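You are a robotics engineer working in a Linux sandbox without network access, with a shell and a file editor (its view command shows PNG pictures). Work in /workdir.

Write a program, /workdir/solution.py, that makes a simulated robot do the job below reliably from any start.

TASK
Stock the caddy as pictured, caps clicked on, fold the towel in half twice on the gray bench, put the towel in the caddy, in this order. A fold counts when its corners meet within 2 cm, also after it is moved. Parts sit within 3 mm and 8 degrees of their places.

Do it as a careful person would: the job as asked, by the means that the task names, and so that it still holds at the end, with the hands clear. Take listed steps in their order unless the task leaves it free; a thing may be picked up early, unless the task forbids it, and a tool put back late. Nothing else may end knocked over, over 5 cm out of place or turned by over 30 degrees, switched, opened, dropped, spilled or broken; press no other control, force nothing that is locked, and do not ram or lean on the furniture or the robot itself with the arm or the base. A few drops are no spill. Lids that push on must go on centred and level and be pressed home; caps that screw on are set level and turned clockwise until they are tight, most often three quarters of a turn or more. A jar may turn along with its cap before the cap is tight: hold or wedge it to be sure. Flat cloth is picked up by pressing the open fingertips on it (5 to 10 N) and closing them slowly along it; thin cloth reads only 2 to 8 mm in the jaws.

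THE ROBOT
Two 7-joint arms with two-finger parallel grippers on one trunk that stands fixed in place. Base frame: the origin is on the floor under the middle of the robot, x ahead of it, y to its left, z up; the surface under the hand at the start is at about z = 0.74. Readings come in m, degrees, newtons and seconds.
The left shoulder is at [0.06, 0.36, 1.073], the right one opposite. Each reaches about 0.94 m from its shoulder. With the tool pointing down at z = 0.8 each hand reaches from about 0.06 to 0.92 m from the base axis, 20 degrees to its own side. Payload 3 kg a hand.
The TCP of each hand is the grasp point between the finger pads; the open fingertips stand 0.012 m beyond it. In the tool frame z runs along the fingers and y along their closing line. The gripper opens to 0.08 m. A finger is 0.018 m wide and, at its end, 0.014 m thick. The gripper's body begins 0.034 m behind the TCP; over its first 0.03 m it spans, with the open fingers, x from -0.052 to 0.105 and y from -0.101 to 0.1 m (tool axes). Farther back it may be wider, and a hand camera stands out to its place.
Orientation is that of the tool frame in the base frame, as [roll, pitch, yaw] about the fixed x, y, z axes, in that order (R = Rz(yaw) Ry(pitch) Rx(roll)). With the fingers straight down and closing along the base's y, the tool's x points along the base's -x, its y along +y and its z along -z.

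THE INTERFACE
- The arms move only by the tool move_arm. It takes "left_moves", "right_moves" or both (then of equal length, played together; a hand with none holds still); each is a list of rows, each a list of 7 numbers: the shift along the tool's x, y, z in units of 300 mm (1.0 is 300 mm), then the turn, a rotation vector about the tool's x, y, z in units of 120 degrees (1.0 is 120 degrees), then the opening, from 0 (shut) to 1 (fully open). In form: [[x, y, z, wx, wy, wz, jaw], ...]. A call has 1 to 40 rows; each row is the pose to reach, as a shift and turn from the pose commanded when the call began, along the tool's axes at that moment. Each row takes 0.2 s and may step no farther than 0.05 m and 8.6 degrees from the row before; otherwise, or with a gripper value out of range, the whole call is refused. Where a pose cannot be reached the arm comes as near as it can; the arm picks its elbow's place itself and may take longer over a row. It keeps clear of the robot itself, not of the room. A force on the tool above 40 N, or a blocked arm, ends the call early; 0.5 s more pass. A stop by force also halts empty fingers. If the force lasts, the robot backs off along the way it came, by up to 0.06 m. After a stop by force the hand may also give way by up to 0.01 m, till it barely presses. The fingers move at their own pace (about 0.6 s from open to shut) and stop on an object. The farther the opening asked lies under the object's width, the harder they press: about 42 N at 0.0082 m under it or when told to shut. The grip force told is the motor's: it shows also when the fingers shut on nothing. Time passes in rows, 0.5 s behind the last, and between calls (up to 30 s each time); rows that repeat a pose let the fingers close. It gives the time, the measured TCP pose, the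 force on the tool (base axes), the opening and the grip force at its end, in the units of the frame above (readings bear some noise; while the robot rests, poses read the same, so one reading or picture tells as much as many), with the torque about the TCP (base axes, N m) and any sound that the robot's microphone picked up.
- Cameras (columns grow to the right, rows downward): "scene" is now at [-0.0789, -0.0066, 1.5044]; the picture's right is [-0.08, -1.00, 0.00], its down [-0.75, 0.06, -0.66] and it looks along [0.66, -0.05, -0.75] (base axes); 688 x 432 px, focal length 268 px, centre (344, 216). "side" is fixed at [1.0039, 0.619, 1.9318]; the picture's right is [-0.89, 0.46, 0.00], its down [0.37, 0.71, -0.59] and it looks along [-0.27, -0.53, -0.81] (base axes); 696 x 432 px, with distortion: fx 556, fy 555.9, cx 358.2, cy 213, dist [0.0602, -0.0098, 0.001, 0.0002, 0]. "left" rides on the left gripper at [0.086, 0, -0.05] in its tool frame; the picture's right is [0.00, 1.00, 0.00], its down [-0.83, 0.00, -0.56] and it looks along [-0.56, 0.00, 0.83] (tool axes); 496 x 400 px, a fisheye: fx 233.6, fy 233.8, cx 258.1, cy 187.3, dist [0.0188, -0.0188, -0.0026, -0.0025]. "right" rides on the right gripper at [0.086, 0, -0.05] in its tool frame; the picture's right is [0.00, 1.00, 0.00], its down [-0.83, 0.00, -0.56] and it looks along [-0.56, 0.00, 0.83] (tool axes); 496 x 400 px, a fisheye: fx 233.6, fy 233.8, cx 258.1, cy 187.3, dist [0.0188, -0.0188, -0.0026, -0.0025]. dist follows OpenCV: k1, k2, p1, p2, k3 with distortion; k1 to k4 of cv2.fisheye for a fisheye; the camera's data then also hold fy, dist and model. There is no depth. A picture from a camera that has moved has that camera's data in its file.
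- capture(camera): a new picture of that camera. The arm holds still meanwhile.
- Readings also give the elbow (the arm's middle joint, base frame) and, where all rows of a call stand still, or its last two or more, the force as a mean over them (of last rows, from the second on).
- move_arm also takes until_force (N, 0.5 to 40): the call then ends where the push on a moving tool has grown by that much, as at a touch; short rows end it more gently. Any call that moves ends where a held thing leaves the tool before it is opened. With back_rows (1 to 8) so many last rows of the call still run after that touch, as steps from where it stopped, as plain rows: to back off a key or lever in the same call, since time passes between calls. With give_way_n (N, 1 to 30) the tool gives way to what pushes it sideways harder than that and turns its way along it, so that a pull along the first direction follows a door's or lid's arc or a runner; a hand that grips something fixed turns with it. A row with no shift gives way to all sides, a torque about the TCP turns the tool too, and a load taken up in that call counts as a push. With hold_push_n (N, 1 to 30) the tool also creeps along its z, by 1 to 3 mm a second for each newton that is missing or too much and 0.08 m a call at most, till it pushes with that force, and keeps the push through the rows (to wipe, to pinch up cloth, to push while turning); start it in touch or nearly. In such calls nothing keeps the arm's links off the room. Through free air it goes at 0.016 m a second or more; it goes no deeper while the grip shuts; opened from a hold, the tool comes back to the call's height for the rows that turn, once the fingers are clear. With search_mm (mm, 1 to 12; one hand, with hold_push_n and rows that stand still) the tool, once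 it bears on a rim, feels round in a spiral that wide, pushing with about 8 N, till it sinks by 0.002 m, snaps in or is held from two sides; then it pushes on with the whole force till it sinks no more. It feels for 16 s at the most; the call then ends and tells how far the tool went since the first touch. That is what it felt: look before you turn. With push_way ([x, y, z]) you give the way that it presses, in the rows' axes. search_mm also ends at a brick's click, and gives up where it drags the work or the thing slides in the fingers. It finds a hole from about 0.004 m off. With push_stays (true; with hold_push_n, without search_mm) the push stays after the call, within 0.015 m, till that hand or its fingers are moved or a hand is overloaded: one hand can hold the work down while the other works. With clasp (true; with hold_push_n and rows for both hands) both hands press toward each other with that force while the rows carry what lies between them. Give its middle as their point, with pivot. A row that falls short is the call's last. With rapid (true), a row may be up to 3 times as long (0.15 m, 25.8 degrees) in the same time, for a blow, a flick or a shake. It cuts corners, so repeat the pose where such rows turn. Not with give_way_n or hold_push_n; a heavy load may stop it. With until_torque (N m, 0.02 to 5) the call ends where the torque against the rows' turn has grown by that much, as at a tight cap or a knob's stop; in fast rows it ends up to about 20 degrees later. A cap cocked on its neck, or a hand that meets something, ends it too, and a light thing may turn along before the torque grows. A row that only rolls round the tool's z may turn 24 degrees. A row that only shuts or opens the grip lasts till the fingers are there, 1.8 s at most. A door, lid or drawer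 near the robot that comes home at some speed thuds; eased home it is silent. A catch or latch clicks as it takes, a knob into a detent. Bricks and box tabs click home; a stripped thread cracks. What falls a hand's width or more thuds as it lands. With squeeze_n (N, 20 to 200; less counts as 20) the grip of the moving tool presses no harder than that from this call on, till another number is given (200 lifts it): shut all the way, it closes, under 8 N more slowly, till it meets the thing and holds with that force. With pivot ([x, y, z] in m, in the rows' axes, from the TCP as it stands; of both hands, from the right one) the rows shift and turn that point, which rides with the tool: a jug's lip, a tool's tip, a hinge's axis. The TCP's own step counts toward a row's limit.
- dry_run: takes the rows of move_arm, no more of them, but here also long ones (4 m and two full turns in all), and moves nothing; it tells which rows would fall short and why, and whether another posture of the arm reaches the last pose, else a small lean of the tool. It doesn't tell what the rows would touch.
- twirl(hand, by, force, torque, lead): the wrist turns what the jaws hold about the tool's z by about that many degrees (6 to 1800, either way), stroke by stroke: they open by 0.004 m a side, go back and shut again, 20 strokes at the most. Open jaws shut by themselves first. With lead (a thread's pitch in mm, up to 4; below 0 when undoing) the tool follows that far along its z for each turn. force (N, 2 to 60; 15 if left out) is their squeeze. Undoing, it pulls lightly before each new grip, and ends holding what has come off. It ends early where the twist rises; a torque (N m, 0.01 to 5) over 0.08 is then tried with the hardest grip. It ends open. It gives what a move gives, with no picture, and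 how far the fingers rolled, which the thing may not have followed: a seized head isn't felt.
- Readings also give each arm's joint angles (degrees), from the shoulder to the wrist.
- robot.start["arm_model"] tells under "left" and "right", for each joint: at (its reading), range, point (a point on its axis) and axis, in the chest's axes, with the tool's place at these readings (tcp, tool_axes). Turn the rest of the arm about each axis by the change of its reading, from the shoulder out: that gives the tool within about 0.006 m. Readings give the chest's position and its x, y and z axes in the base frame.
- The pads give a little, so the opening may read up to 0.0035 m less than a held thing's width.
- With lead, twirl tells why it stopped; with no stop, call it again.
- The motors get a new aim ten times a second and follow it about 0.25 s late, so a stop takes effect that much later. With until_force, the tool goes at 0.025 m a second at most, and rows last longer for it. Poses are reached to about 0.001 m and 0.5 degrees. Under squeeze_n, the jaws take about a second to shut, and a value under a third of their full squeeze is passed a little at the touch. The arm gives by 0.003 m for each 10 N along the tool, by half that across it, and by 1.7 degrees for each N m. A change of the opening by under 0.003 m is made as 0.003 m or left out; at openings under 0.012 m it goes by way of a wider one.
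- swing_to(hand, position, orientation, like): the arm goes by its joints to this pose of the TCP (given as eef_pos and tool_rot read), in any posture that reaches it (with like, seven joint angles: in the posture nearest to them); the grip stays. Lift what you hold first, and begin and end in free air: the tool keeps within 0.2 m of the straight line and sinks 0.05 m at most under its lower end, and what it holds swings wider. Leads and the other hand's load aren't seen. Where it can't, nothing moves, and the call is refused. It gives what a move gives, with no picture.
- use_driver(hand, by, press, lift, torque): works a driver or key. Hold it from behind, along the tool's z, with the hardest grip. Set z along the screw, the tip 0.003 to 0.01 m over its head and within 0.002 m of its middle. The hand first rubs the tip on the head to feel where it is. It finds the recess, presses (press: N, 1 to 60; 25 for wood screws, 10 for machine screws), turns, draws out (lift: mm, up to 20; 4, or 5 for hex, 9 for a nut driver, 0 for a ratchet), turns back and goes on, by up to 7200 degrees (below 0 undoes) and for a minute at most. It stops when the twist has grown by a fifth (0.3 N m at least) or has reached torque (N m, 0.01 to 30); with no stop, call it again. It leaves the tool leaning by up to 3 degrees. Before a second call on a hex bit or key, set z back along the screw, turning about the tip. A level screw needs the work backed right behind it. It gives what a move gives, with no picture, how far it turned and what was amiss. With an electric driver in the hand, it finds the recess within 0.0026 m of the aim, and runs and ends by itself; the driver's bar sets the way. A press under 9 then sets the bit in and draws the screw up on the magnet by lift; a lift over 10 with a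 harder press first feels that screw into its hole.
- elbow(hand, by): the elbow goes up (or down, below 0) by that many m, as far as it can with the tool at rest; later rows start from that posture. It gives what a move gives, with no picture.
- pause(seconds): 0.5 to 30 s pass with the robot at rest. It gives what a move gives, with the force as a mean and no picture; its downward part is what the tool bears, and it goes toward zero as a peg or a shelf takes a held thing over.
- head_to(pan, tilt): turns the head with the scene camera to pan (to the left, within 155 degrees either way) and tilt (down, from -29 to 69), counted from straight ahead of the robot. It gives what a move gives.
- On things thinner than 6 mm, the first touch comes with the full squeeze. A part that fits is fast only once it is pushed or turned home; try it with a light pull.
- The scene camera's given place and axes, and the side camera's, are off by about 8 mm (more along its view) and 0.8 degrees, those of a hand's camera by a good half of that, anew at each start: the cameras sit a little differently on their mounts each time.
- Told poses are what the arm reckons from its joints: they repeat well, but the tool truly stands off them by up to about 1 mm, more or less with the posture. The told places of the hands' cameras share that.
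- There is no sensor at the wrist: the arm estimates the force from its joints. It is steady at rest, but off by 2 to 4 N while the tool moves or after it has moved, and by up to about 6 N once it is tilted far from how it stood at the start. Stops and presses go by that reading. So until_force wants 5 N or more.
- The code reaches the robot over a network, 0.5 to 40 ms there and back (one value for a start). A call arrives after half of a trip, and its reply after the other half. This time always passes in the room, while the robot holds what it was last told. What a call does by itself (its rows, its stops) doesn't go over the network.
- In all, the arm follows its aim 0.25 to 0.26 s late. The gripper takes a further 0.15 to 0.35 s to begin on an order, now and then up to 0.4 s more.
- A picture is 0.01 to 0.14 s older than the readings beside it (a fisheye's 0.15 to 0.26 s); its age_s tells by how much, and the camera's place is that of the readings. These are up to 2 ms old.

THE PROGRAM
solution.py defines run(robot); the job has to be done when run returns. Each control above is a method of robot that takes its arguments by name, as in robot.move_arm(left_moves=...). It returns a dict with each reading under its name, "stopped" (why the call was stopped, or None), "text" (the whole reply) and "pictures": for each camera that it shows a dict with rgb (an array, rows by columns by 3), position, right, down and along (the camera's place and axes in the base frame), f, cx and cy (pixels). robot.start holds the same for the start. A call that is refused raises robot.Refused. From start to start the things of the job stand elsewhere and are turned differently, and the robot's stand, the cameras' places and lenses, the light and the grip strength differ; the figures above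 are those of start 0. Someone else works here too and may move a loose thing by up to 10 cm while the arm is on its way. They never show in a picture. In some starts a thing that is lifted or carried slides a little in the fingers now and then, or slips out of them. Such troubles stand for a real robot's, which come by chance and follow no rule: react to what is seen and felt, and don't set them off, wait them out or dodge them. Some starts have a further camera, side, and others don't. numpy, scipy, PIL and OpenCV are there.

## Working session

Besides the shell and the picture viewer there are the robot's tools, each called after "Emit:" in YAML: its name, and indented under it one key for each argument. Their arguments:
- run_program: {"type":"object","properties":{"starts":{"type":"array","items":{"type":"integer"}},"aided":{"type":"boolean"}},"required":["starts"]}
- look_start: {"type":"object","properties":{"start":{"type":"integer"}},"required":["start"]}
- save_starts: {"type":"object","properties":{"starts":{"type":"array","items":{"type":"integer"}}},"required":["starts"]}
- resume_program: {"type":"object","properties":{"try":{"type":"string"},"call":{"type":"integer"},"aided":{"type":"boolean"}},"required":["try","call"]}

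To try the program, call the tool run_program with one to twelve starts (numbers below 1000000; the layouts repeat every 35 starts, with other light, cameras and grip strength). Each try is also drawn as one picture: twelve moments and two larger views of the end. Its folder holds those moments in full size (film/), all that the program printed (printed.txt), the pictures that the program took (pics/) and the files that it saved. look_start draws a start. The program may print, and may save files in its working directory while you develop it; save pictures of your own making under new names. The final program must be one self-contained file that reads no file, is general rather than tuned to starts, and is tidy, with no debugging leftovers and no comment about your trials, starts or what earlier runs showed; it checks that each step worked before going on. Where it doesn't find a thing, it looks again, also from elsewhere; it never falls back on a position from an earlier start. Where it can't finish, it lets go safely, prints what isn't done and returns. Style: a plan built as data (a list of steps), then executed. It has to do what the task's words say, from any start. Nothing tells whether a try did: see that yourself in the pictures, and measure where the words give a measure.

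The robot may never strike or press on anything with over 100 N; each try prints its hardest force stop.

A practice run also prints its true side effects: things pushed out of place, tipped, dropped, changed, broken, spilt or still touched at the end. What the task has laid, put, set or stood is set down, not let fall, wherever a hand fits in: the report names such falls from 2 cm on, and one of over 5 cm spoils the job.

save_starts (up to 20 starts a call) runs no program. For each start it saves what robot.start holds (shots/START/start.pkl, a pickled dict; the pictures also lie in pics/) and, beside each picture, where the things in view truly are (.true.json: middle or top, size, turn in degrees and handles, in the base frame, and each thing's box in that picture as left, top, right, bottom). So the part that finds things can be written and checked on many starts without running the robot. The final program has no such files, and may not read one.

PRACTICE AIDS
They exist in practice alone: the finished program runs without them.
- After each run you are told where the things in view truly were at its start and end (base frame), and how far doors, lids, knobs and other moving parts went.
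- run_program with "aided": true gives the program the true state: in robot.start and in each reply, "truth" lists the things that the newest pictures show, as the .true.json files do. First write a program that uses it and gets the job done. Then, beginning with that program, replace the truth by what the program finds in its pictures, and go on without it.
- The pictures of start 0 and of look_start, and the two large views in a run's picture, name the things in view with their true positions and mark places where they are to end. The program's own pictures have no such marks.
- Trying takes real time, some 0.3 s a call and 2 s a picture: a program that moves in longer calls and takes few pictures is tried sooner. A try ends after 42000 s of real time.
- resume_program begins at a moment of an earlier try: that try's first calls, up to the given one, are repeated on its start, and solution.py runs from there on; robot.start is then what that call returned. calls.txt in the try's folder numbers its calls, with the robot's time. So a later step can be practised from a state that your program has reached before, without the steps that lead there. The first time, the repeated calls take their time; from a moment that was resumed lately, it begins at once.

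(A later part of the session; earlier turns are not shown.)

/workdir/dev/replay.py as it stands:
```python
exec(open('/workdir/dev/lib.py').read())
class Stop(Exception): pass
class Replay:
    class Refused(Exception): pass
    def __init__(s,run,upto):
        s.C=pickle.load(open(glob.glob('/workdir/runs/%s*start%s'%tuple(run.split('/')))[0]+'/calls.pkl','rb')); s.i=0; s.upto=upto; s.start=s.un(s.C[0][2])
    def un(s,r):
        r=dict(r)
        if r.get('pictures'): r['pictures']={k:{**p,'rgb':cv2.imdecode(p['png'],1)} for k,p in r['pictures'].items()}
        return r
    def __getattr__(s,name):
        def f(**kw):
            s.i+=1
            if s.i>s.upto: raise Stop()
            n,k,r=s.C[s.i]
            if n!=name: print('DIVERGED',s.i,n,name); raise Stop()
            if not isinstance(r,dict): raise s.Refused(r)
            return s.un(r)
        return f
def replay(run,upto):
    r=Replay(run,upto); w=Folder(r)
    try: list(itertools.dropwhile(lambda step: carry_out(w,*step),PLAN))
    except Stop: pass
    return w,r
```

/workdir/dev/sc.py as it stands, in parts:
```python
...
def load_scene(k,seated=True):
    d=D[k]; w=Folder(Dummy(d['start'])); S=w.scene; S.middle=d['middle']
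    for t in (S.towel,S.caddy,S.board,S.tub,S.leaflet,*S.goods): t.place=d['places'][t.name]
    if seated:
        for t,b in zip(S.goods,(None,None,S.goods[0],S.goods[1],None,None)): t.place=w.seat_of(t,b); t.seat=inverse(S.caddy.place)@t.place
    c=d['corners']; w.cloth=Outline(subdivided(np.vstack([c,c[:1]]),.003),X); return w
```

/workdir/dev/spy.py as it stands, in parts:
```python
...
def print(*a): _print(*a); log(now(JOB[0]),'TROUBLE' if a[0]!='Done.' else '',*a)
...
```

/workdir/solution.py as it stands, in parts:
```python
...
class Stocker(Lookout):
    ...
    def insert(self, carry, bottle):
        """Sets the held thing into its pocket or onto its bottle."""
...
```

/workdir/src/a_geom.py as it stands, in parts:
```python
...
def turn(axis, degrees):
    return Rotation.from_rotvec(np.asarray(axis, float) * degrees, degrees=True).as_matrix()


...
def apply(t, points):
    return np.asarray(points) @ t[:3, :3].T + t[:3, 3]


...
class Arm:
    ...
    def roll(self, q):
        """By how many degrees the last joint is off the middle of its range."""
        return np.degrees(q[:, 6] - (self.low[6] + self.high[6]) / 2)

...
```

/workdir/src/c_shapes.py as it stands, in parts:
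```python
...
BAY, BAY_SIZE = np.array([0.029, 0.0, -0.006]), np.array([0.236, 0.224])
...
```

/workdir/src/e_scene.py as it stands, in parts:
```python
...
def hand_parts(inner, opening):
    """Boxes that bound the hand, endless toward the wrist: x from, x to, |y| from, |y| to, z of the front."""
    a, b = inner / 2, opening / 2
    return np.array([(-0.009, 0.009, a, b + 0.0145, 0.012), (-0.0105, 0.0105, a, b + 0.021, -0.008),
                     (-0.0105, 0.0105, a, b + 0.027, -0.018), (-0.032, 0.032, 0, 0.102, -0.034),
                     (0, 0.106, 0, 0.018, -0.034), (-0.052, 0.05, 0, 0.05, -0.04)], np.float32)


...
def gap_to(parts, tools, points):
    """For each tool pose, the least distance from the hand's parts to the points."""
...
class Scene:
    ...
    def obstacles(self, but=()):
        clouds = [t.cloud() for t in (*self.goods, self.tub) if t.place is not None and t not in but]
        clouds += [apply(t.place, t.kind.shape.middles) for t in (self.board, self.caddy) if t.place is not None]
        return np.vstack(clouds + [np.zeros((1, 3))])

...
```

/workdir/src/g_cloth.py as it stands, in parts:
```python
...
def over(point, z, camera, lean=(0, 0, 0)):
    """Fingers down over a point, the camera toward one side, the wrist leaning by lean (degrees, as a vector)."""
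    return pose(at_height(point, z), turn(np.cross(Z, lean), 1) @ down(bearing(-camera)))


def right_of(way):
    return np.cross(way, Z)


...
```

Emit:
run_program:
  starts: [1190,1191,1192,1193,1194,1195,1196,1197,1198,1199,1200,1201]

```text
start 1190: the program ran to its end; ended at 715 s after 376 calls; force stops 0; side effects: none; picture: runs/075_start1190/film.png
truly, at the start (base frame, m): polish bottle middle [0.801, 0.242, 0.758], turned -72.0 degrees; cleaner bottle middle [0.61, 0.131, 0.795], turned 74.0 degrees; red buffing block middle [0.546, 0.138, 0.782], turned -149.0 degrees; blue buffing block middle [0.618, 0.181, 0.782], turned 1.0 degrees; black bottle cap middle [0.671, 0.319, 0.748], turned -152.0 degrees; black bottle cap middle [0.509, 0.285, 0.76], turned 79.0 degrees; towel middle [0.667, -0.12, 0.741], its own corners [[0.493, 0.059, 0.741], [0.492, -0.283, 0.741], [0.833, -0.293, 0.741], [0.834, 0.051, 0.741]], 100% lying open; gray bench top [0.847, -0.12, 0.74], turned 90.0 degrees; caddy top [0.681, -0.45, 0.746], turned -90.0 degrees; care goods board middle [0.602, 0.206, 0.746], turned -98.0 degrees; caddy middle [0.652, -0.45, 0.752], turned -90.0 degrees; towel tub middle [0.761, 0.4, 0.77], turned -94.0 degrees
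truly, at the end (base frame, m): polish bottle middle [0.53, -0.362, 0.789], turned -89.0 degrees; cleaner bottle middle [0.529, -0.419, 0.789], turned -91.0 degrees; red buffing block middle [0.529, -0.48, 0.776], turned -90.0 degrees; blue buffing block middle [0.529, -0.539, 0.776], turned 90.0 degrees; black bottle cap middle [0.529, -0.419, 0.83], turned 18.0 degrees; black bottle cap middle [0.53, -0.362, 0.83], turned 14.0 degrees; towel middle [0.682, -0.45, 0.751], its own corners [[0.599, -0.374, 0.763], [0.602, -0.374, 0.747], [0.602, -0.366, 0.749], [0.608, -0.365, 0.751]], 26% lying open; gray bench top [0.847, -0.12, 0.74], turned 90.0 degrees; caddy top [0.681, -0.45, 0.746], turned -90.0 degrees; caddy middle [0.652, -0.45, 0.752], turned -90.0 degrees; care kit leaflet middle [1.015, -0.225, 0.873], turned -90.0 degrees
Done.

start 1191: the program ran to its end; ended at 746 s after 392 calls; force stops 0; side effects: none; picture: runs/075_start1191/film.png
truly, at the start (base frame, m): polish bottle middle [0.592, 0.138, 0.795], turned 46.0 degrees; cleaner bottle middle [0.669, 0.043, 0.758], turned 89.0 degrees; red buffing block middle [0.495, -0.033, 0.753], turned -175.0 degrees; blue buffing block middle [0.418, -0.041, 0.754], turned -171.0 degrees; black bottle cap middle [0.343, 0.1, 0.748], turned 22.0 degrees; black bottle cap middle [0.503, 0.06, 0.76], turned 71.0 degrees; towel middle [0.517, -0.221, 0.741], its own corners [[0.344, -0.043, 0.741], [0.342, -0.383, 0.741], [0.683, -0.393, 0.741], [0.684, -0.049, 0.741]], 100% lying open; gray bench top [0.697, -0.22, 0.74], turned 90.0 degrees; caddy top [0.531, -0.55, 0.746], turned -90.0 degrees; care goods board middle [0.477, 0.1, 0.746], turned -90.0 degrees; caddy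 middle [0.502, -0.55, 0.752], turned -90.0 degrees; towel tub middle [0.65, 0.283, 0.77], turned -81.0 degrees
truly, at the end (base frame, m): polish bottle middle [0.379, -0.462, 0.789], turned -92.0 degrees; cleaner bottle middle [0.378, -0.519, 0.789], turned -90.0 degrees; red buffing block middle [0.38, -0.58, 0.776], turned -90.0 degrees; blue buffing block middle [0.38, -0.639, 0.776], turned -90.0 degrees; black bottle cap middle [0.378, -0.519, 0.83], turned -116.0 degrees; black bottle cap middle [0.379, -0.462, 0.83], turned -15.0 degrees; towel middle [0.53, -0.55, 0.751], its own corners [[0.453, -0.474, 0.758], [0.449, -0.466, 0.747], [0.45, -0.463, 0.749], [0.458, -0.468, 0.751]], 27% lying open; gray bench top [0.697, -0.22, 0.74], turned 90.0 degrees; caddy top [0.531, -0.55, 0.746], turned -90.0 degrees; caddy middle [0.502, -0.55, 0.752], turned -90.0 degrees; care kit leaflet middle [0.884, -0.354, 0.873], turned -69.0 degrees
Done.

start 1192: the program ran to its end; ended at 603 s after 326 calls; force stops 0; side effects: none; picture: runs/075_start1192/film.png
truly, at the start (base frame, m): polish bottle middle [0.542, 0.203, 0.795], turned 128.0 degrees; cleaner bottle middle [0.465, 0.093, 0.795], turned -19.0 degrees; red buffing block middle [0.437, 0.203, 0.782], turned 6.0 degrees; blue buffing block middle [0.639, 0.206, 0.782], turned -40.0 degrees; black bottle cap middle [0.411, 0.057, 0.748], turned -31.0 degrees; black bottle cap middle [0.638, 0.056, 0.748], turned -152.0 degrees; towel middle [0.567, -0.17, 0.741], its own corners [[0.393, 0.009, 0.741], [0.392, -0.333, 0.741], [0.733, -0.343, 0.741], [0.734, 0.001, 0.741]], 100% lying open; gray bench top [0.747, -0.17, 0.74], turned 90.0 degrees; caddy top [0.581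, -0.5, 0.746], turned -90.0 degrees; care goods board middle [0.527, 0.15, 0.746], turned -90.0 degrees; caddy middle [0.552, -0.5, 0.752], turned -90.0 degrees; towel tub middle [0.809, 0.333, 0.77], turned -80.0 degrees; care kit leaflet middle [0.895, -0.254, 0.873], turned -83.0 degrees
truly, at the end (base frame, m): polish bottle middle [0.429, -0.412, 0.789], turned -93.0 degrees; cleaner bottle middle [0.429, -0.47, 0.789], turned -90.0 degrees; red buffing block middle [0.43, -0.531, 0.776], turned -90.0 degrees; blue buffing block middle [0.43, -0.588, 0.776], turned -90.0 degrees; black bottle cap middle [0.429, -0.47, 0.83], turned -67.0 degrees; black bottle cap middle [0.429, -0.412, 0.83], turned 148.0 degrees; towel middle [0.579, -0.506, 0.751], its own corners [[0.494, -0.437, 0.759], [0.496, -0.43, 0.747], [0.499, -0.422, 0.748], [0.497, -0.425, 0.751]], 27% lying open; gray bench top [0.747, -0.17, 0.74], turned 90.0 degrees; caddy top [0.581, -0.5, 0.746], turned -90.0 degrees; caddy middle [0.552, -0.5, 0.752], turned -90.0 degrees; care kit leaflet middle [0.895, -0.254, 0.873], turned -83.0 degrees
Done.

start 1193: the program ran to its end; ended at 799 s after 418 calls; force stops 0; side effects: none; picture: runs/075_start1193/film.png
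truly, at the start (base frame, m): polish bottle middle [0.682, 0.291, 0.758], turned -155.0 degrees; cleaner bottle middle [0.809, 0.161, 0.758], turned -90.0 degrees; red buffing block middle [0.664, 0.16, 0.782], turned -169.0 degrees; blue buffing block middle [0.645, 0.097, 0.782], turned 153.0 degrees; black bottle cap middle [0.7, 0.056, 0.748], turned -60.0 degrees; black bottle cap middle [0.568, 0.202, 0.76], turned 64.0 degrees; towel middle [0.667, -0.17, 0.741], its own corners [[0.493, 0.009, 0.741], [0.492, -0.333, 0.741], [0.833, -0.343, 0.741], [0.834, 0.001, 0.741]], 100% lying open; gray bench top [0.847, -0.17, 0.74], turned 90.0 degrees; caddy top [0.681, -0.5, 0.746], turned -90.0 degrees; care goods board middle [0.627, 0.15, 0.746], turned -90.0 degrees; caddy middle [0.652, -0.5, 0.752], turned -90.0 degrees; towel tub middle [0.82, 0.362, 0.77], turned -89.0 degrees
truly, at the end (base frame, m): polish bottle middle [0.53, -0.412, 0.789], turned -88.0 degrees; cleaner bottle middle [0.529, -0.47, 0.789], turned -89.0 degrees; red buffing block middle [0.53, -0.529, 0.776], turned -90.0 degrees; blue buffing block middle [0.53, -0.588, 0.776], turned 90.0 degrees; black bottle cap middle [0.529, -0.47, 0.83], turned -89.0 degrees; black bottle cap middle [0.53, -0.412, 0.83], turned 10.0 degrees; towel middle [0.681, -0.5, 0.751], its own corners [[0.599, -0.428, 0.759], [0.6, -0.424, 0.747], [0.602, -0.415, 0.748], [0.601, -0.415, 0.75]], 27% lying open; gray bench top [0.847, -0.17, 0.74], turned 90.0 degrees; caddy top [0.681, -0.5, 0.746], turned -90.0 degrees; caddy middle [0.652, -0.5, 0.752], turned -90.0 degrees
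Done.

start 1194: the program ran to its end; ended at 621 s after 317 calls; force stops 0; side effects: none; picture: runs/075_start1194/film.png
truly, at the start (base frame, m): polish bottle middle [0.477, 0.108, 0.795], turned -7.0 degrees; cleaner bottle middle [0.641, 0.073, 0.795], turned -121.0 degrees; red buffing block middle [0.501, 0.03, 0.782], turned 31.0 degrees; blue buffing block middle [0.66, 0.195, 0.77], turned -91.0 degrees; black bottle cap middle [0.448, 0.194, 0.748], turned -67.0 degrees; black bottle cap middle [0.394, 0.192, 0.748], turned -125.0 degrees; towel middle [0.567, -0.22, 0.741], its own corners [[0.393, -0.041, 0.741], [0.392, -0.383, 0.741], [0.733, -0.393, 0.741], [0.734, -0.049, 0.741]], 100% lying open; gray bench top [0.747, -0.22, 0.74], turned 90.0 degrees; caddy top [0.581, -0.55, 0.746], turned -90.0 degrees; care goods board middle [0.527, 0.1, 0.746], turned -90.0 degrees; caddy middle [0.552, -0.55, 0.752], turned -90.0 degrees
truly, at the end (base frame, m): polish bottle middle [0.43, -0.463, 0.789], turned -89.0 degrees; cleaner bottle middle [0.43, -0.521, 0.789], turned -90.0 degrees; red buffing block middle [0.43, -0.579, 0.776], turned 90.0 degrees; blue buffing block middle [0.429, -0.639, 0.776], turned -90.0 degrees; black bottle cap middle [0.43, -0.521, 0.83], turned -138.0 degrees; black bottle cap middle [0.43, -0.463, 0.83], turned 133.0 degrees; towel middle [0.58, -0.551, 0.751], its own corners [[0.498, -0.478, 0.764], [0.502, -0.47, 0.747], [0.502, -0.465, 0.749], [0.505, -0.468, 0.751]], 27% lying open; gray bench top [0.747, -0.22, 0.74], turned 90.0 degrees; caddy top [0.581, -0.55, 0.746], turned -90.0 degrees; caddy middle [0.552, -0.55, 0.752], turned -90.0 degrees
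Done.

start 1195: the program ran to its end; ended at 761 s after 394 calls; force stops 0; side effects: none; picture: runs/075_start1195/film.png
truly, at the start (base frame, m): polish bottle middle [0.563, 0.303, 0.758], turned 2.0 degrees; cleaner bottle middle [0.701, 0.112, 0.758], turned -89.0 degrees; red buffing block middle [0.475, 0.017, 0.753], turned 2.0 degrees; blue buffing block middle [0.668, 0.22, 0.752], turned 91.0 degrees; black bottle cap middle [0.412, 0.159, 0.76], turned 133.0 degrees; black bottle cap middle [0.541, 0.106, 0.76], turned 161.0 degrees; towel middle [0.567, -0.17, 0.741], its own corners [[0.393, 0.009, 0.741], [0.392, -0.333, 0.741], [0.733, -0.343, 0.741], [0.734, 0.001, 0.741]], 100% lying open; gray bench top [0.747, -0.17, 0.74], turned 90.0 degrees; caddy top [0.581, -0.5, 0.746], turned -90.0 degrees; care goods board middle [0.515, 0.148, 0.746], turned -88.0 degrees; caddy middle [0.552, -0.5, 0.752], turned -90.0 degrees; towel tub middle [0.839, 0.292, 0.77], turned -114.0 degrees
truly, at the end (base frame, m): polish bottle middle [0.43, -0.412, 0.789], turned -91.0 degrees; cleaner bottle middle [0.43, -0.47, 0.789], turned -90.0 degrees; red buffing block middle [0.43, -0.53, 0.776], turned 90.0 degrees; blue buffing block middle [0.43, -0.589, 0.776], turned -90.0 degrees; black bottle cap middle [0.43, -0.47, 0.83], turned 2.0 degrees; black bottle cap middle [0.43, -0.412, 0.83], turned 123.0 degrees; towel middle [0.581, -0.499, 0.751], its own corners [[0.499, -0.422, 0.76], [0.502, -0.418, 0.747], [0.504, -0.412, 0.748], [0.505, -0.417, 0.751]], 27% lying open; gray bench top [0.747, -0.17, 0.74], turned 90.0 degrees; caddy top [0.581, -0.5, 0.746], turned -90.0 degrees; caddy middle [0.552, -0.5, 0.752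], turned -90.0 degrees
Done.

start 1196: the program ran to its end; ended at 733 s after 385 calls; force stops 1, the hardest at 48 N; side effects: none; picture: runs/075_start1196/film.png
truly, at the start (base frame, m): polish bottle middle [0.532, 0.162, 0.795], turned 10.0 degrees; cleaner bottle middle [0.602, 0.245, 0.758], turned -10.0 degrees; red buffing block middle [0.353, 0.044, 0.782], turned 90.0 degrees; blue buffing block middle [0.445, 0.093, 0.782], turned 37.0 degrees; black bottle cap middle [0.368, 0.193, 0.753], turned -4.0 degrees; black bottle cap middle [0.366, 0.103, 0.76], turned 134.0 degrees; towel middle [0.517, -0.22, 0.741], its own corners [[0.343, -0.041, 0.741], [0.342, -0.383, 0.741], [0.683, -0.393, 0.741], [0.684, -0.049, 0.741]], 100% lying open; gray bench top [0.697, -0.22, 0.74], turned 90.0 degrees; caddy top [0.531, -0.55, 0.746], turned -90.0 degrees; caddy middle [0.502, -0.55, 0.752], turned -90.0 degrees; care goods board middle [0.471, 0.101, 0.746], turned -90.0 degrees; care kit leaflet middle [0.86, -0.181, 0.873], turned -108.0 degrees; towel tub middle [0.765, 0.282, 0.77], turned -92.0 degrees
truly, at the end (base frame, m): polish bottle middle [0.379, -0.462, 0.789], turned -90.0 degrees; cleaner bottle middle [0.38, -0.52, 0.789], turned -91.0 degrees; red buffing block middle [0.38, -0.579, 0.776], turned 90.0 degrees; blue buffing block middle [0.379, -0.638, 0.776], turned 90.0 degrees; black bottle cap middle [0.38, -0.52, 0.83], turned 56.0 degrees; black bottle cap middle [0.379, -0.462, 0.83], turned 37.0 degrees; towel middle [0.53, -0.549, 0.751], its own corners [[0.452, -0.47, 0.758], [0.449, -0.467, 0.747], [0.45, -0.463, 0.749], [0.462, -0.466, 0.752]], 26% lying open; gray bench top [0.697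, -0.22, 0.74], turned 90.0 degrees; caddy top [0.531, -0.55, 0.746], turned -90.0 degrees; caddy middle [0.502, -0.55, 0.752], turned -90.0 degrees
Done.

start 1197: the program ran to its end; ended at 943 s after 518 calls; force stops 0; side effects: none; picture: runs/075_start1197/film.png
truly, at the start (base frame, m): polish bottle middle [0.765, 0.229, 0.758], turned -84.0 degrees; cleaner bottle middle [0.506, 0.042, 0.759], turned -174.0 degrees; red buffing block middle [0.547, 0.279, 0.782], turned -12.0 degrees; blue buffing block middle [0.692, 0.15, 0.782], turned 30.0 degrees; black bottle cap middle [0.529, 0.202, 0.76], turned 133.0 degrees; black bottle cap middle [0.478, 0.325, 0.748], turned 108.0 degrees; towel middle [0.617, -0.12, 0.741], its own corners [[0.443, 0.059, 0.741], [0.442, -0.283, 0.741], [0.783, -0.293, 0.741], [0.784, 0.051, 0.741]], 100% lying open; gray bench top [0.797, -0.12, 0.74], turned 90.0 degrees; caddy top [0.631, -0.45, 0.746], turned -90.0 degrees; care goods board middle [0.583, 0.205, 0.746], turned -84.0 degrees; towel tub middle [0.792, 0.415, 0.77], turned -90.0 degrees; caddy middle [0.602, -0.45, 0.752], turned -90.0 degrees
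truly, at the end (base frame, m): polish bottle middle [0.478, -0.362, 0.789], turned -91.0 degrees; cleaner bottle middle [0.48, -0.42, 0.789], turned -90.0 degrees; red buffing block middle [0.48, -0.48, 0.776], turned -90.0 degrees; blue buffing block middle [0.479, -0.538, 0.776], turned 90.0 degrees; black bottle cap middle [0.478, -0.362, 0.83], turned 82.0 degrees; black bottle cap middle [0.48, -0.42, 0.83], turned 160.0 degrees; towel middle [0.631, -0.451, 0.751], its own corners [[0.548, -0.381, 0.762], [0.549, -0.375, 0.747], [0.551, -0.366, 0.748], [0.553, -0.368, 0.752]], 28% lying open; gray bench top [0.797, -0.12, 0.74], turned 90.0 degrees; caddy top [0.631, -0.45, 0.746], turned -90.0 degrees; caddy middle [0.602, -0.45, 0.752], turned -90.0 degrees
stock the cleaner bottle: the cleaner bottle is not in the grip
stock the red block: the red block is not in the grip
Done.

start 1198: the program ran to its end; ended at 827 s after 437 calls; force stops 0; side effects: none; picture: runs/075_start1198/film.png
truly, at the start (base frame, m): polish bottle middle [0.58, 0.21, 0.758], turned 78.0 degrees; cleaner bottle middle [0.448, 0.199, 0.795], turned 134.0 degrees; red buffing block middle [0.399, 0.144, 0.782], turned -96.0 degrees; blue buffing block middle [0.599, 0.135, 0.76], turned 23.0 degrees; black bottle cap middle [0.308, 0.129, 0.76], turned 24.0 degrees; black bottle cap middle [0.353, 0.243, 0.748], turned -16.0 degrees; towel middle [0.467, -0.17, 0.741], its own corners [[0.293, 0.009, 0.741], [0.292, -0.333, 0.741], [0.633, -0.343, 0.741], [0.634, 0.001, 0.741]], 100% lying open; gray bench top [0.647, -0.17, 0.74], turned 90.0 degrees; caddy top [0.481, -0.5, 0.746], turned -90.0 degrees; care goods board middle [0.418, 0.155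, 0.746], turned -82.0 degrees; caddy middle [0.452, -0.5, 0.752], turned -90.0 degrees; towel tub middle [0.723, 0.293, 0.77], turned -99.0 degrees; care kit leaflet middle [0.81, -0.101, 0.873], turned -72.0 degrees
truly, at the end (base frame, m): polish bottle middle [0.33, -0.412, 0.789], turned -90.0 degrees; cleaner bottle middle [0.33, -0.47, 0.789], turned -91.0 degrees; red buffing block middle [0.33, -0.529, 0.776], turned -90.0 degrees; blue buffing block middle [0.33, -0.588, 0.776], turned 90.0 degrees; black bottle cap middle [0.33, -0.412, 0.83], turned -124.0 degrees; black bottle cap middle [0.33, -0.47, 0.83], turned -122.0 degrees; towel middle [0.478, -0.503, 0.751], its own corners [[0.397, -0.427, 0.76], [0.397, -0.421, 0.747], [0.399, -0.416, 0.748], [0.4, -0.422, 0.75]], 27% lying open; gray bench top [0.647, -0.17, 0.74], turned 90.0 degrees; caddy top [0.481, -0.5, 0.746], turned -90.0 degrees; caddy middle [0.452, -0.5, 0.752], turned -90.0 degrees
cap the cleaner bottle: the second cap is not in the grip
fold it in half again: the hands fall short
Done.

start 1199: the program ran to its end; ended at 917 s after 491 calls; force stops 0; side effects: none; picture: runs/075_start1199/film.png
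truly, at the start (base frame, m): polish bottle middle [0.606, -0.011, 0.759], turned -1.0 degrees; cleaner bottle middle [0.711, 0.123, 0.758], turned -91.0 degrees; red buffing block middle [0.507, 0.228, 0.782], turned -15.0 degrees; blue buffing block middle [0.506, 0.13, 0.782], turned 61.0 degrees; black bottle cap middle [0.408, 0.203, 0.76], turned -133.0 degrees; black bottle cap middle [0.463, 0.026, 0.748], turned 7.0 degrees; towel middle [0.567, -0.17, 0.741], its own corners [[0.393, 0.009, 0.741], [0.392, -0.333, 0.741], [0.733, -0.343, 0.741], [0.734, 0.001, 0.741]], 100% lying open; gray bench top [0.747, -0.17, 0.74], turned 90.0 degrees; caddy top [0.581, -0.5, 0.746], turned -90.0 degrees; care goods board middle [0.527, 0.15, 0.746], turned -90.0 degrees; towel tub middle [0.723, 0.331, 0.77], turned -84.0 degrees; caddy middle [0.552, -0.5, 0.752], turned -90.0 degrees; care kit leaflet middle [0.901, -0.127, 0.873], turned -83.0 degrees
truly, at the end (base frame, m): polish bottle middle [0.428, -0.412, 0.789], turned -91.0 degrees; cleaner bottle middle [0.43, -0.469, 0.789], turned -90.0 degrees; red buffing block middle [0.429, -0.53, 0.776], turned -90.0 degrees; blue buffing block middle [0.429, -0.589, 0.776], turned -90.0 degrees; black bottle cap middle [0.428, -0.412, 0.83], turned -153.0 degrees; black bottle cap middle [0.43, -0.469, 0.83], turned -133.0 degrees; towel middle [0.582, -0.501, 0.751], its own corners [[0.499, -0.418, 0.758], [0.506, -0.425, 0.747], [0.507, -0.417, 0.749], [0.508, -0.413, 0.751]], 26% lying open; gray bench top [0.747, -0.17, 0.74], turned 90.0 degrees; caddy top [0.581, -0.5, 0.746], turned -90.0 degrees; caddy middle [0.552, -0.5, 0.752], turned -90.0 degrees
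stock the polish bottle: the polish bottle is not in the grip
stock the polish bottle: the polish bottle is not in the grip
Done.

start 1200: the program ran to its end; ended at 715 s after 379 calls; force stops 0; side effects: none; picture: runs/075_start1200/film.png
truly, at the start (base frame, m): polish bottle middle [0.719, 0.169, 0.758], turned -97.0 degrees; cleaner bottle middle [0.631, 0.105, 0.795], turned -117.0 degrees; red buffing block middle [0.561, 0.199, 0.782], turned 172.0 degrees; blue buffing block middle [0.485, 0.212, 0.782], turned -113.0 degrees; black bottle cap middle [0.426, 0.064, 0.748], turned -146.0 degrees; black bottle cap middle [0.364, 0.193, 0.748], turned -44.0 degrees; towel middle [0.567, -0.171, 0.741], its own corners [[0.393, 0.009, 0.741], [0.392, -0.333, 0.741], [0.733, -0.343, 0.741], [0.734, 0.0, 0.741]], 100% lying open; gray bench top [0.747, -0.17, 0.74], turned 90.0 degrees; caddy top [0.581, -0.5, 0.746], turned -90.0 degrees; care goods board middle [0.529, 0.15, 0.746], turned -94.0 degrees; caddy middle [0.552, -0.5, 0.752], turned -90.0 degrees; towel tub middle [0.764, 0.345, 0.77], turned -85.0 degrees
truly, at the end (base frame, m): polish bottle middle [0.43, -0.412, 0.789], turned -89.0 degrees; cleaner bottle middle [0.429, -0.47, 0.789], turned -89.0 degrees; red buffing block middle [0.429, -0.531, 0.776], turned 90.0 degrees; blue buffing block middle [0.429, -0.588, 0.776], turned -90.0 degrees; black bottle cap middle [0.43, -0.412, 0.83], turned 164.0 degrees; black bottle cap middle [0.429, -0.47, 0.83], turned -6.0 degrees; towel middle [0.581, -0.502, 0.751], its own corners [[0.504, -0.421, 0.758], [0.498, -0.428, 0.747], [0.5, -0.421, 0.748], [0.503, -0.417, 0.751]], 26% lying open; gray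 bench top [0.747, -0.17, 0.74], turned 90.0 degrees; caddy top [0.581, -0.5, 0.746], turned -90.0 degrees; caddy middle [0.552, -0.5, 0.752], turned -90.0 degrees
cap the cleaner bottle: the second cap is not in the grip
Done.

start 1201: the program ran to its end; ended at 623 s after 330 calls; force stops 0; side effects: none; picture: runs/075_start1201/film.png
truly, at the start (base frame, m): polish bottle middle [0.669, 0.039, 0.759], turned 180.0 degrees; cleaner bottle middle [0.639, 0.349, 0.758], turned 179.0 degrees; red buffing block middle [0.558, 0.27, 0.782], turned 86.0 degrees; blue buffing block middle [0.51, 0.202, 0.782], turned -157.0 degrees; black bottle cap middle [0.665, 0.165, 0.76], turned -170.0 degrees; black bottle cap middle [0.502, 0.125, 0.76], turned 39.0 degrees; towel middle [0.617, -0.121, 0.741], its own corners [[0.443, 0.059, 0.741], [0.442, -0.283, 0.741], [0.783, -0.293, 0.741], [0.784, 0.05, 0.741]], 100% lying open; gray bench top [0.797, -0.12, 0.74], turned 90.0 degrees; caddy top [0.631, -0.45, 0.746], turned -90.0 degrees; caddy middle [0.602, -0.45, 0.752], turned -90.0 degrees; care goods board middle [0.577, 0.2, 0.746], turned -90.0 degrees
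truly, at the end (base frame, m): polish bottle middle [0.479, -0.362, 0.789], turned -88.0 degrees; cleaner bottle middle [0.479, -0.421, 0.789], turned -89.0 degrees; red buffing block middle [0.478, -0.48, 0.776], turned 90.0 degrees; blue buffing block middle [0.479, -0.539, 0.776], turned -90.0 degrees; black bottle cap middle [0.479, -0.362, 0.83], turned -150.0 degrees; black bottle cap middle [0.479, -0.421, 0.83], turned -7.0 degrees; towel middle [0.631, -0.452, 0.751], its own corners [[0.55, -0.373, 0.759], [0.553, -0.37, 0.747], [0.555, -0.365, 0.748], [0.557, -0.368, 0.751]], 26% lying open; gray bench top [0.797, -0.12, 0.74], turned 90.0 degrees; caddy top [0.631, -0.45, 0.746], turned -90.0 degrees; caddy middle [0.602, -0.45, 0.752], turned -90.0 degrees
Done.
```

```bash
cd /workdir && cp solution.py dev/final_075.py && cat > dev/judge.py <<'E'
import numpy as np, itertools
def corners(name,C):
    C=np.array(C)*1000; n=np.linalg.norm
    P=list(itertools.combinations(range(4),2))
    print(name,'all pairs 3D %.1f'%max(n(C[i]-C[k]) for i,k in P),'| fold pairs 3D %.1f'%max(n(C[i]-C[k]) for i,k in((0,1),(1,2),(2,3),(3,0))),
      '| all pairs 2D %.1f'%max(n((C[i]-C[k])[:2]) for i,k in P),'| along,out,z rel c1:',*['(%.0f,%.0f,%.0f)'%(-(C[i]-C[1])[1],-(C[i]-C[1])[0],(C[i]-C[1])[2]) for i in(0,3,2)])
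E
python - <<'E'
import sys; sys.path.insert(0,'/workdir/dev')
from judge import corners
D={1190:[[0.599, -0.374, 0.763], [0.602, -0.374, 0.747], [0.602, -0.366, 0.749], [0.608, -0.365, 0.751]],
1191:[[0.453, -0.474, 0.758], [0.449, -0.466, 0.747], [0.45, -0.463, 0.749], [0.458, -0.468, 0.751]],
1192:[[0.494, -0.437, 0.759], [0.496, -0.43, 0.747], [0.499, -0.422, 0.748], [0.497, -0.425, 0.751]],
1193:[[0.599, -0.428, 0.759], [0.6, -0.424, 0.747], [0.602, -0.415, 0.748], [0.601, -0.415, 0.75]],
1194:[[0.498, -0.478, 0.764], [0.502, -0.47, 0.747], [0.502, -0.465, 0.749], [0.505, -0.468, 0.751]],
1195:[[0.499, -0.422, 0.76], [0.502, -0.418, 0.747], [0.504, -0.412, 0.748], [0.505, -0.417, 0.751]],
1196:[[0.452, -0.47, 0.758], [0.449, -0.467, 0.747], [0.45, -0.463, 0.749], [0.462, -0.466, 0.752]],
1197:[[0.548, -0.381, 0.762], [0.549, -0.375, 0.747], [0.551, -0.366, 0.748], [0.553, -0.368, 0.752]],
1198:[[0.397, -0.427, 0.76], [0.397, -0.421, 0.747], [0.399, -0.416, 0.748], [0.4, -0.422, 0.75]],
1199:[[0.499, -0.418, 0.758], [0.506, -0.425, 0.747], [0.507, -0.417, 0.749], [0.508, -0.413, 0.751]],
1200:[[0.504, -0.421, 0.758], [0.498, -0.428, 0.747], [0.5, -0.421, 0.748], [0.503, -0.417, 0.751]],
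1201:[[0.55, -0.373, 0.759], [0.553, -0.37, 0.747], [0.555, -0.365, 0.748], [0.557, -0.368, 0.751]]}
for k,C in D.items(): corners(k,C)
E
for t in 074 068; do for d in runs/${t}_*; do grep '^R ' $d/log.txt | grep -o -E '^R [0-9]+|(swept|flap|slid|rel|END)\[[^]]*\]' | sed 's/b-\?[0-9]*,-\?[0-9]* //' | tr '\n' ' '; echo; done; done
```

```text
1190 all pairs 3D 17.5 | fold pairs 3D 17.5 | all pairs 2D 12.7 | along,out,z rel c1: (-0,3,16) (-9,-6,4) (-8,-0,2)
1191 all pairs 3D 14.5 | fold pairs 3D 14.2 | all pairs 2D 11.4 | along,out,z rel c1: (8,-4,11) (2,-9,4) (-3,-1,2)
1192 all pairs 3D 19.3 | fold pairs 3D 14.7 | all pairs 2D 15.8 | along,out,z rel c1: (7,2,12) (-5,-1,4) (-8,-3,1)
1193 all pairs 3D 17.3 | fold pairs 3D 15.9 | all pairs 2D 13.3 | along,out,z rel c1: (4,1,12) (-9,-1,3) (-9,-2,1)
1194 all pairs 3D 20.2 | fold pairs 3D 19.2 | all pairs 2D 13.6 | along,out,z rel c1: (8,4,17) (-2,-3,4) (-5,-0,2)
1195 all pairs 3D 16.4 | fold pairs 3D 13.9 | all pairs 2D 11.2 | along,out,z rel c1: (4,3,13) (-1,-3,4) (-6,-2,1)
1196 all pairs 3D 14.0 | fold pairs 3D 12.7 | all pairs 2D 13.0 | along,out,z rel c1: (3,-3,11) (-1,-13,5) (-4,-1,2)
1197 all pairs 3D 20.7 | fold pairs 3D 17.1 | all pairs 2D 15.3 | along,out,z rel c1: (6,1,15) (-7,-4,5) (-9,-2,1)
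1198 all pairs 3D 16.4 | fold pairs 3D 14.3 | all pairs 2D 11.2 | along,out,z rel c1: (6,-0,13) (1,-3,3) (-5,-2,1)
1199 all pairs 3D 14.8 | fold pairs 3D 14.8 | all pairs 2D 12.2 | along,out,z rel c1: (-7,7,11) (-12,-2,4) (-8,-1,2)
1200 all pairs 3D 14.4 | fold pairs 3D 14.4 | all pairs 2D 12.1 | along,out,z rel c1: (-7,-6,11) (-11,-5,4) (-7,-2,1)
1201 all pairs 3D 14.5 | fold pairs 3D 12.7 | all pairs 2D 9.4 | along,out,z rel c1: (3,3,12) (-2,-4,4) (-5,-2,1)
R 1158 swept[-2,8 -12,1 -10,5 z14,5 M16] slid[-3,8 -12,1 -9,4 z12,5 M15] flap[-5,8 -12,1 -8,4 z9,4 M13] rel[2,1 -6,-6 -6,-3 z7,6 M10] END[2,1 -7,-6 -6,-3 z10,4 M13] 
R 1163 slid[1,1 -9,1 -9,3 z15,9 M18] flap[-4,2 -10,1 -10,3 z12,3 M13] rel[6,2 1,-2 -3,1 z4,6 M9] END[9,-1 1,-6 -5,0 z13,5 M18] 
R 1167 swept[-6,3 -13,-5 -11,1 z15,4 M16] slid[-5,3 -12,-4 -11,2 z14,4 M15] flap[-11,2 -13,-5 -11,0 z12,4 M16] slid[-11,2 -13,-4 -11,1 z12,4 M16] rel[2,-0 1,-7 -2,-1 z6,5 M9] END[4,-2 2,-9 -4,-2 z10,3 M12] 
R 1168 swept[-10,7 -17,6 -11,7 z15,3 M19] slid[-9,7 -17,6 -9,7 z15,3 M19] flap[-15,6 -17,6 -10,7 z12,3 M20] rel[-6,-9 -10,-9 -6,-4 z22,24 M28] END[-8,-8 -16,-6 -12,-1 z14,3 M18] 
R 1173 swept[6,10 -10,5 -10,3 z15,5 M23] slid[5,9 -10,4 -11,3 z15,5 M22] flap[1,9 -10,4 -10,3 z13,5 M18] slid[1,8 -10,4 -11,3 z13,5 M18] rel[7,2 -6,-4 -7,-3 z4,7 M16] END[10,2 -5,-3 -7,-2 z13,5 M21] 
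R 1177 slid[-6,9 -17,6 -9,6 z15,3 M19] flap[-8,9 -17,8 -9,6 z12,3 M19] rel[2,6 -9,0 -5,-3 z12,19 M21] END[2,6 -14,3 -8,-1 z14,4 M19] 
R 1179 swept[4,7 -14,-4 -9,3 z13,3 M24] slid[3,7 -13,-5 -10,3 z13,3 M23] flap[-8,5 -14,-4 -9,4 z10,3 M15] rel[1,1 -8,-9 -6,-3 z5,5 M13] END[3,-0 -7,-9 -7,-2 z9,3 M15] 
R 1183 swept[1,9 -11,10 -11,5 z14,16 M22] slid[1,8 -11,9 -11,5 z14,16 M21] flap[-3,9 -13,11 -10,5 z13,12 M21] slid[-3,9 -13,12 -11,5 z13,12 M21] rel[1,-3 -7,-3 -7,-4 z5,13 M15] END[5,-5 -9,-2 -8,-2 z13,11 M19] 
R 1185 swept[-8,1 -16,0 -8,1 z16,2 M18] slid[-8,1 -16,0 -8,1 z16,2 M18] flap[-14,2 -17,1 -8,2 z11,3 M18] rel[-1,-4 -2,-9 -1,-3 z12,11 M14] END[-2,-3 -6,-8 -6,-1 z12,3 M13] 
R 1186 swept[-4,6 -18,6 -9,6 z18,4 M20] slid[-4,6 -18,6 -10,6 z18,4 M20] flap[-8,6 -18,6 -10,6 z13,4 M20] rel[-2,-3 -11,-6 -8,-2 z11,14 M19] END[-1,-1 -15,-1 -8,-1 z16,4 M18] 
R 1187 swept[-6,9 -16,7 -9,4 z17,4 M20] slid[-6,8 -16,7 -10,5 z16,4 M19] flap[-10,10 -16,7 -10,5 z13,4 M19] rel[-1,6 -8,1 -6,-1 z11,16 M18] END[2,3 -10,2 -8,-2 z15,5 M18] 
R 1188 swept[-1,3 -11,-3 -9,1 z15,5 M17] slid[-1,4 -11,-2 -9,2 z15,4 M16] flap[-6,3 -10,-3 -8,1 z12,4 M14] rel[-0,-1 -1,-8 -1,-2 z8,5 M10] END[0,-3 -2,-11 -4,-3 z11,4 M12] 
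R 1088 swept[2,9 -9,4 -10,3 z16,4 M19] slid[1,8 -8,4 -9,4 z16,4 M18] flap[-2,8 -9,4 -10,3 z13,4 M16] rel[3,4 0,-1 -3,1 z5,5 M9] END[8,1 2,-4 -5,-1 z13,4 M18] 
R 1120 swept[-2,6 -13,0 -10,5 z14,5 M16] slid[-2,5 -13,-0 -10,5 z14,4 M16] flap[-5,4 -13,-1 -10,5 z13,4 M14] slid[-3,5 -13,-1 -11,5 z13,4 M15] rel[5,-6 -7,-8 -7,-3 z9,8 M14] END[3,-5 -9,-7 -8,-2 z15,4 M18] 
R 1121 swept[-5,-1 -13,-2 -11,-2 z13,3 M14] slid[-6,-0 -14,-2 -11,-2 z13,3 M15] flap[-6,-0 -14,-2 -11,-2 z11,3 M14] rel[0,-8 -3,-11 -3,-5 z8,10 M15] END[1,-9 -5,-11 -7,-5 z11,3 M14] 
R 1128 swept[-3,7 -10,6 -9,3 z13,4 M15] slid[-4,8 -11,6 -9,4 z12,4 M15] flap[-6,8 -11,6 -8,4 z12,3 M16] slid[-5,9 -11,6 -8,4 z12,3 M16] rel[1,5 0,0 -3,1 z7,7 M9] END[4,3 -1,-2 -5,0 z12,4 M14] 
R 1133 swept[-0,12 -12,7 -11,5 z14,5 M18] slid[-0,11 -12,6 -10,4 z14,5 M18] flap[-5,12 -13,6 -10,4 z10,5 M16] rel[2,8 -1,1 -2,-2 z9,9 M12] END[2,7 -4,0 -6,-2 z10,5 M16] 
R 1142 
R 1145 swept[-6,0 -14,-3 -11,-2 z14,5 M15] slid[-8,2 -14,-1 -11,-1 z11,4 M15] flap[-8,1 -14,-2 -11,-2 z10,4 M15] rel[-0,-8 -2,-13 -2,-4 z13,11 M17] END[-0,-8 -2,-14 -5,-3 z11,4 M15] 
R 1146 swept[-6,7 -18,4 -10,4 z18,4 M21] slid[-6,9 -18,6 -10,5 z18,4 M21] flap[-11,9 -17,5 -9,4 z13,4 M19] rel[-5,1 -11,-4 -7,-1 z15,18 M22] END[-5,0 -16,-3 -9,-2 z15,4 M17] 
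R 1149 swept[-2,2 -13,-0 -10,4 z15,4 M16] slid[-2,2 -13,-0 -10,4 z15,4 M16] flap[-10,3 -13,0 -10,4 z12,4 M16] rel[-1,2 -4,-4 -4,-4 z22,23 M24] END[-4,5 -12,-0 -9,-0 z13,4 M14] 
R 1150 swept[7,5 -2,-8 -6,0 z17,7 M20] slid[5,5 -3,-7 -7,-0 z17,7 M21] flap[1,6 -5,-4 -7,0 z13,5 M16] rel[2,2 -1,-9 -2,-3 z3,-3 M13] END[7,-1 4,-14 -1,-4 z13,4 M16] 
R 1153 swept[-4,3 -10,-1 -11,0 z13,5 M14] slid[-5,1 -11,-2 -11,-0 z13,4 M14] flap[-8,3 -11,-1 -10,0 z13,4 M16] slid[-7,3 -11,-1 -10,0 z13,4 M15] rel[0,-1 -1,-7 -2,-4 z3,3 M8] END[4,-3 0,-9 -2,-5 z10,3 M12] 
R 1154 swept[1,10 -10,8 -10,3 z15,3 M19] slid[1,11 -11,8 -11,4 z15,3 M19] flap[-1,10 -10,8 -11,4 z11,3 M15] rel[2,1 -3,-1 -5,-3 z6,9 M10] END[7,0 -5,-0 -6,-2 z14,4 M18] 
```

View /workdir/runs/075_start1194/film.png

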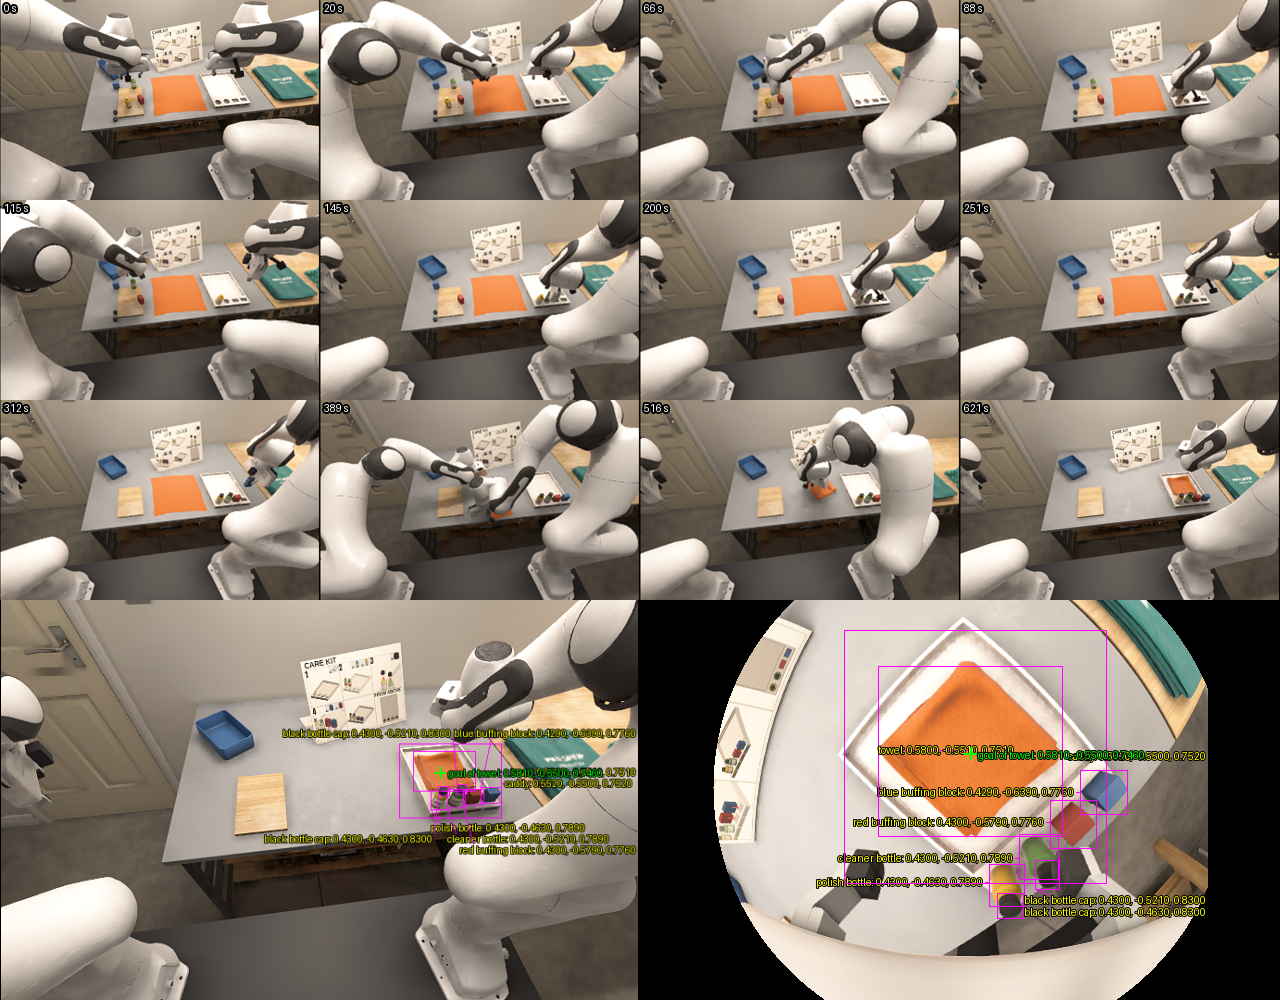

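```bash
cd /workdir && cat dev/sc.py | head -40; cat > dev/t_bay.py <<'E'
exec(open('/workdir/dev/sc.py').read())
for lay in (22,8,13,33,12,1,21,23,4,2,20,7,3,0,29):
    S=load_scene(lay,True)
    S=S[0] if isinstance(S,tuple) else S
    bay=apply(S.caddy.place,BAY); along=-Y; out=right_of(along); corner=bay-0.084*along+0.082*out
    res=[]
    for d in range(-30,31,10):
        cam=turn(Z,d)@-out
        T=np.array([over(corner+a*along-b*out,z,cam) for a,b,z in((.11,.025,.79),(.1,.025,.7655),(0,.025,.7655),(.01,.016,.762),(.01,.016,.82))])
        room,q=S.room('right',T); gap=gap_to(hand_parts(0,0)[3:],T,S.obstacles())
        res.append('%d:r%.0f g%.0f j%.0f'%(d,room.min(),gap.min()*1000,S.arms['right'].roll(q)[2]))
    print(lay,S.middle[:2].round(2),' | '.join(res))
E
python dev/t_bay.py
```

```text
exec(open('/workdir/dev/replay.py').read())
D=pickle.load(open('/workdir/dev/scenes.pkl','rb'))
class Dummy:
    def __init__(s,start): s.start=start
def load_scene(k,seated=True):
    d=D[k]; w=Folder(Dummy(d['start'])); S=w.scene; S.middle=d['middle']
    for t in (S.towel,S.caddy,S.board,S.tub,S.leaflet,*S.goods): t.place=d['places'][t.name]
    if seated:
        for t,b in zip(S.goods,(None,None,S.goods[0],S.goods[1],None,None)): t.place=w.seat_of(t,b); t.seat=inverse(S.caddy.place)@t.place
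    c=d['corners']; w.cloth=Outline(subdivided(np.vstack([c,c[:1]]),.003),X); return wTraceback (most recent call last):
  File "/workdir/dev/t_bay.py", line 5, in <module>
    bay=apply(S.caddy.place,BAY); along=-Y; out=right_of(along); corner=bay-0.084*along+0.082*out
              ^^^^^^^
AttributeError: 'Folder' object has no attribute 'caddy'
```

```bash
cd /workdir && sed -i 's/S=S\[0\] if isinstance(S,tuple) else S/S=S.scene/' dev/t_bay.py && python dev/t_bay.py; python - <<'E'
exec(open('/workdir/dev/sc.py').read())
w=load_scene(0); a=w.body.arms['right']; print(np.degrees(a.low).round(),np.degrees(a.high).round())
E
```

```text
22 [ 0.47 -0.27] -30:r21 g2 j-128 | -20:r13 g7 j-138 | -10:r3 g8 j-148 | 0:r-7 g16 j-158 | 10:r-16 g12 j-168 | 20:r-16 g6 j-178 | 30:r-8 g0 j172
8 [ 0.47 -0.17] -30:r20 g2 j-114 | -20:r20 g7 j-124 | -10:r14 g8 j-134 | 0:r4 g16 j-144 | 10:r-6 g12 j-154 | 20:r-16 g6 j-164 | 30:r-13 g0 j-174
13 [ 0.47 -0.12] -30:r20 g2 j-106 | -20:r20 g7 j-116 | -10:r20 g8 j-126 | 0:r11 g16 j-136 | 10:r1 g12 j-146 | 20:r-9 g6 j-156 | 30:r-15 g0 j-166
33 [ 0.47 -0.07] -30:r21 g2 j-98 | -20:r21 g7 j-108 | -10:r21 g8 j-118 | 0:r19 g16 j-128 | 10:r9 g12 j-138 | 20:r-1 g6 j-148 | 30:r-11 g0 j-158
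12 [ 0.52 -0.27] -30:r20 g2 j-126 | -20:r16 g7 j-136 | -10:r6 g8 j-146 | 0:r-4 g16 j-156 | 10:r-14 g12 j-166 | 20:r-13 g6 j-176 | 30:r-10 g0 j174
1 [ 0.52 -0.22] -30:r20 g2 j-119 | -20:r20 g7 j-129 | -10:r12 g8 j-139 | 0:r2 g16 j-149 | 10:r-8 g12 j-159 | 20:r-15 g6 j-169 | 30:r-15 g0 j-179
21 [ 0.52 -0.07] -30:r20 g2 j-99 | -20:r20 g7 j-109 | -10:r20 g8 j-119 | 0:r20 g16 j-129 | 10:r10 g12 j-139 | 20:r-0 g6 j-149 | 30:r-10 g0 j-159
23 [ 0.57 -0.27] -30:r20 g2 j-124 | -20:r19 g7 j-134 | -10:r9 g8 j-144 | 0:r-1 g16 j-154 | 10:r-11 g12 j-164 | 20:r-12 g6 j-174 | 30:r-12 g0 j176
4 [ 0.57 -0.22] -30:r20 g2 j-118 | -20:r20 g6 j-128 | -10:r14 g8 j-138 | 0:r4 g15 j-148 | 10:r-6 g12 j-158 | 20:r-16 g5 j-168 | 30:r-15 g0 j-178
2 [ 0.57 -0.17] -30:r20 g2 j-112 | -20:r20 g7 j-122 | -10:r19 g8 j-132 | 0:r9 g16 j-142 | 10:r-1 g12 j-152 | 20:r-11 g6 j-162 | 30:r-12 g0 j-172
20 [ 0.57 -0.07] -30:r20 g2 j-100 | -20:r20 g7 j-110 | -10:r20 g8 j-120 | 0:r20 g15 j-130 | 10:r11 g12 j-140 | 20:r1 g5 j-150 | 30:r-9 g0 j-160
7 [ 0.62 -0.12] -30:r20 g2 j-106 | -20:r20 g7 j-116 | -10:r20 g8 j-126 | 0:r16 g16 j-136 | 10:r6 g12 j-146 | 20:r-4 g6 j-156 | 30:r-14 g0 j-166
3 [ 0.67 -0.17] -30:r20 g2 j-111 | -20:r20 g7 j-121 | -10:r20 g8 j-131 | 0:r13 g16 j-141 | 10:r3 g12 j-151 | 20:r-7 g6 j-161 | 30:r-16 g0 j-171
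0 [ 0.67 -0.12] -30:r20 g2 j-106 | -20:r20 g7 j-116 | -10:r20 g8 j-126 | 0:r17 g16 j-136 | 10:r7 g12 j-146 | 20:r-3 g6 j-156 | 30:r-13 g0 j-166
29 [ 0.67 -0.07] -30:r20 g2 j-100 | -20:r20 g7 j-110 | -10:r20 g8 j-120 | 0:r20 g16 j-130 | 10:r12 g12 j-140 | 20:r2 g6 j-150 | 30:r-8 g0 j-160
[-164.  -99. -164.    6. -164.  -33. -209.] [164.  99. 164. 174. 164. 179. 119.]
```

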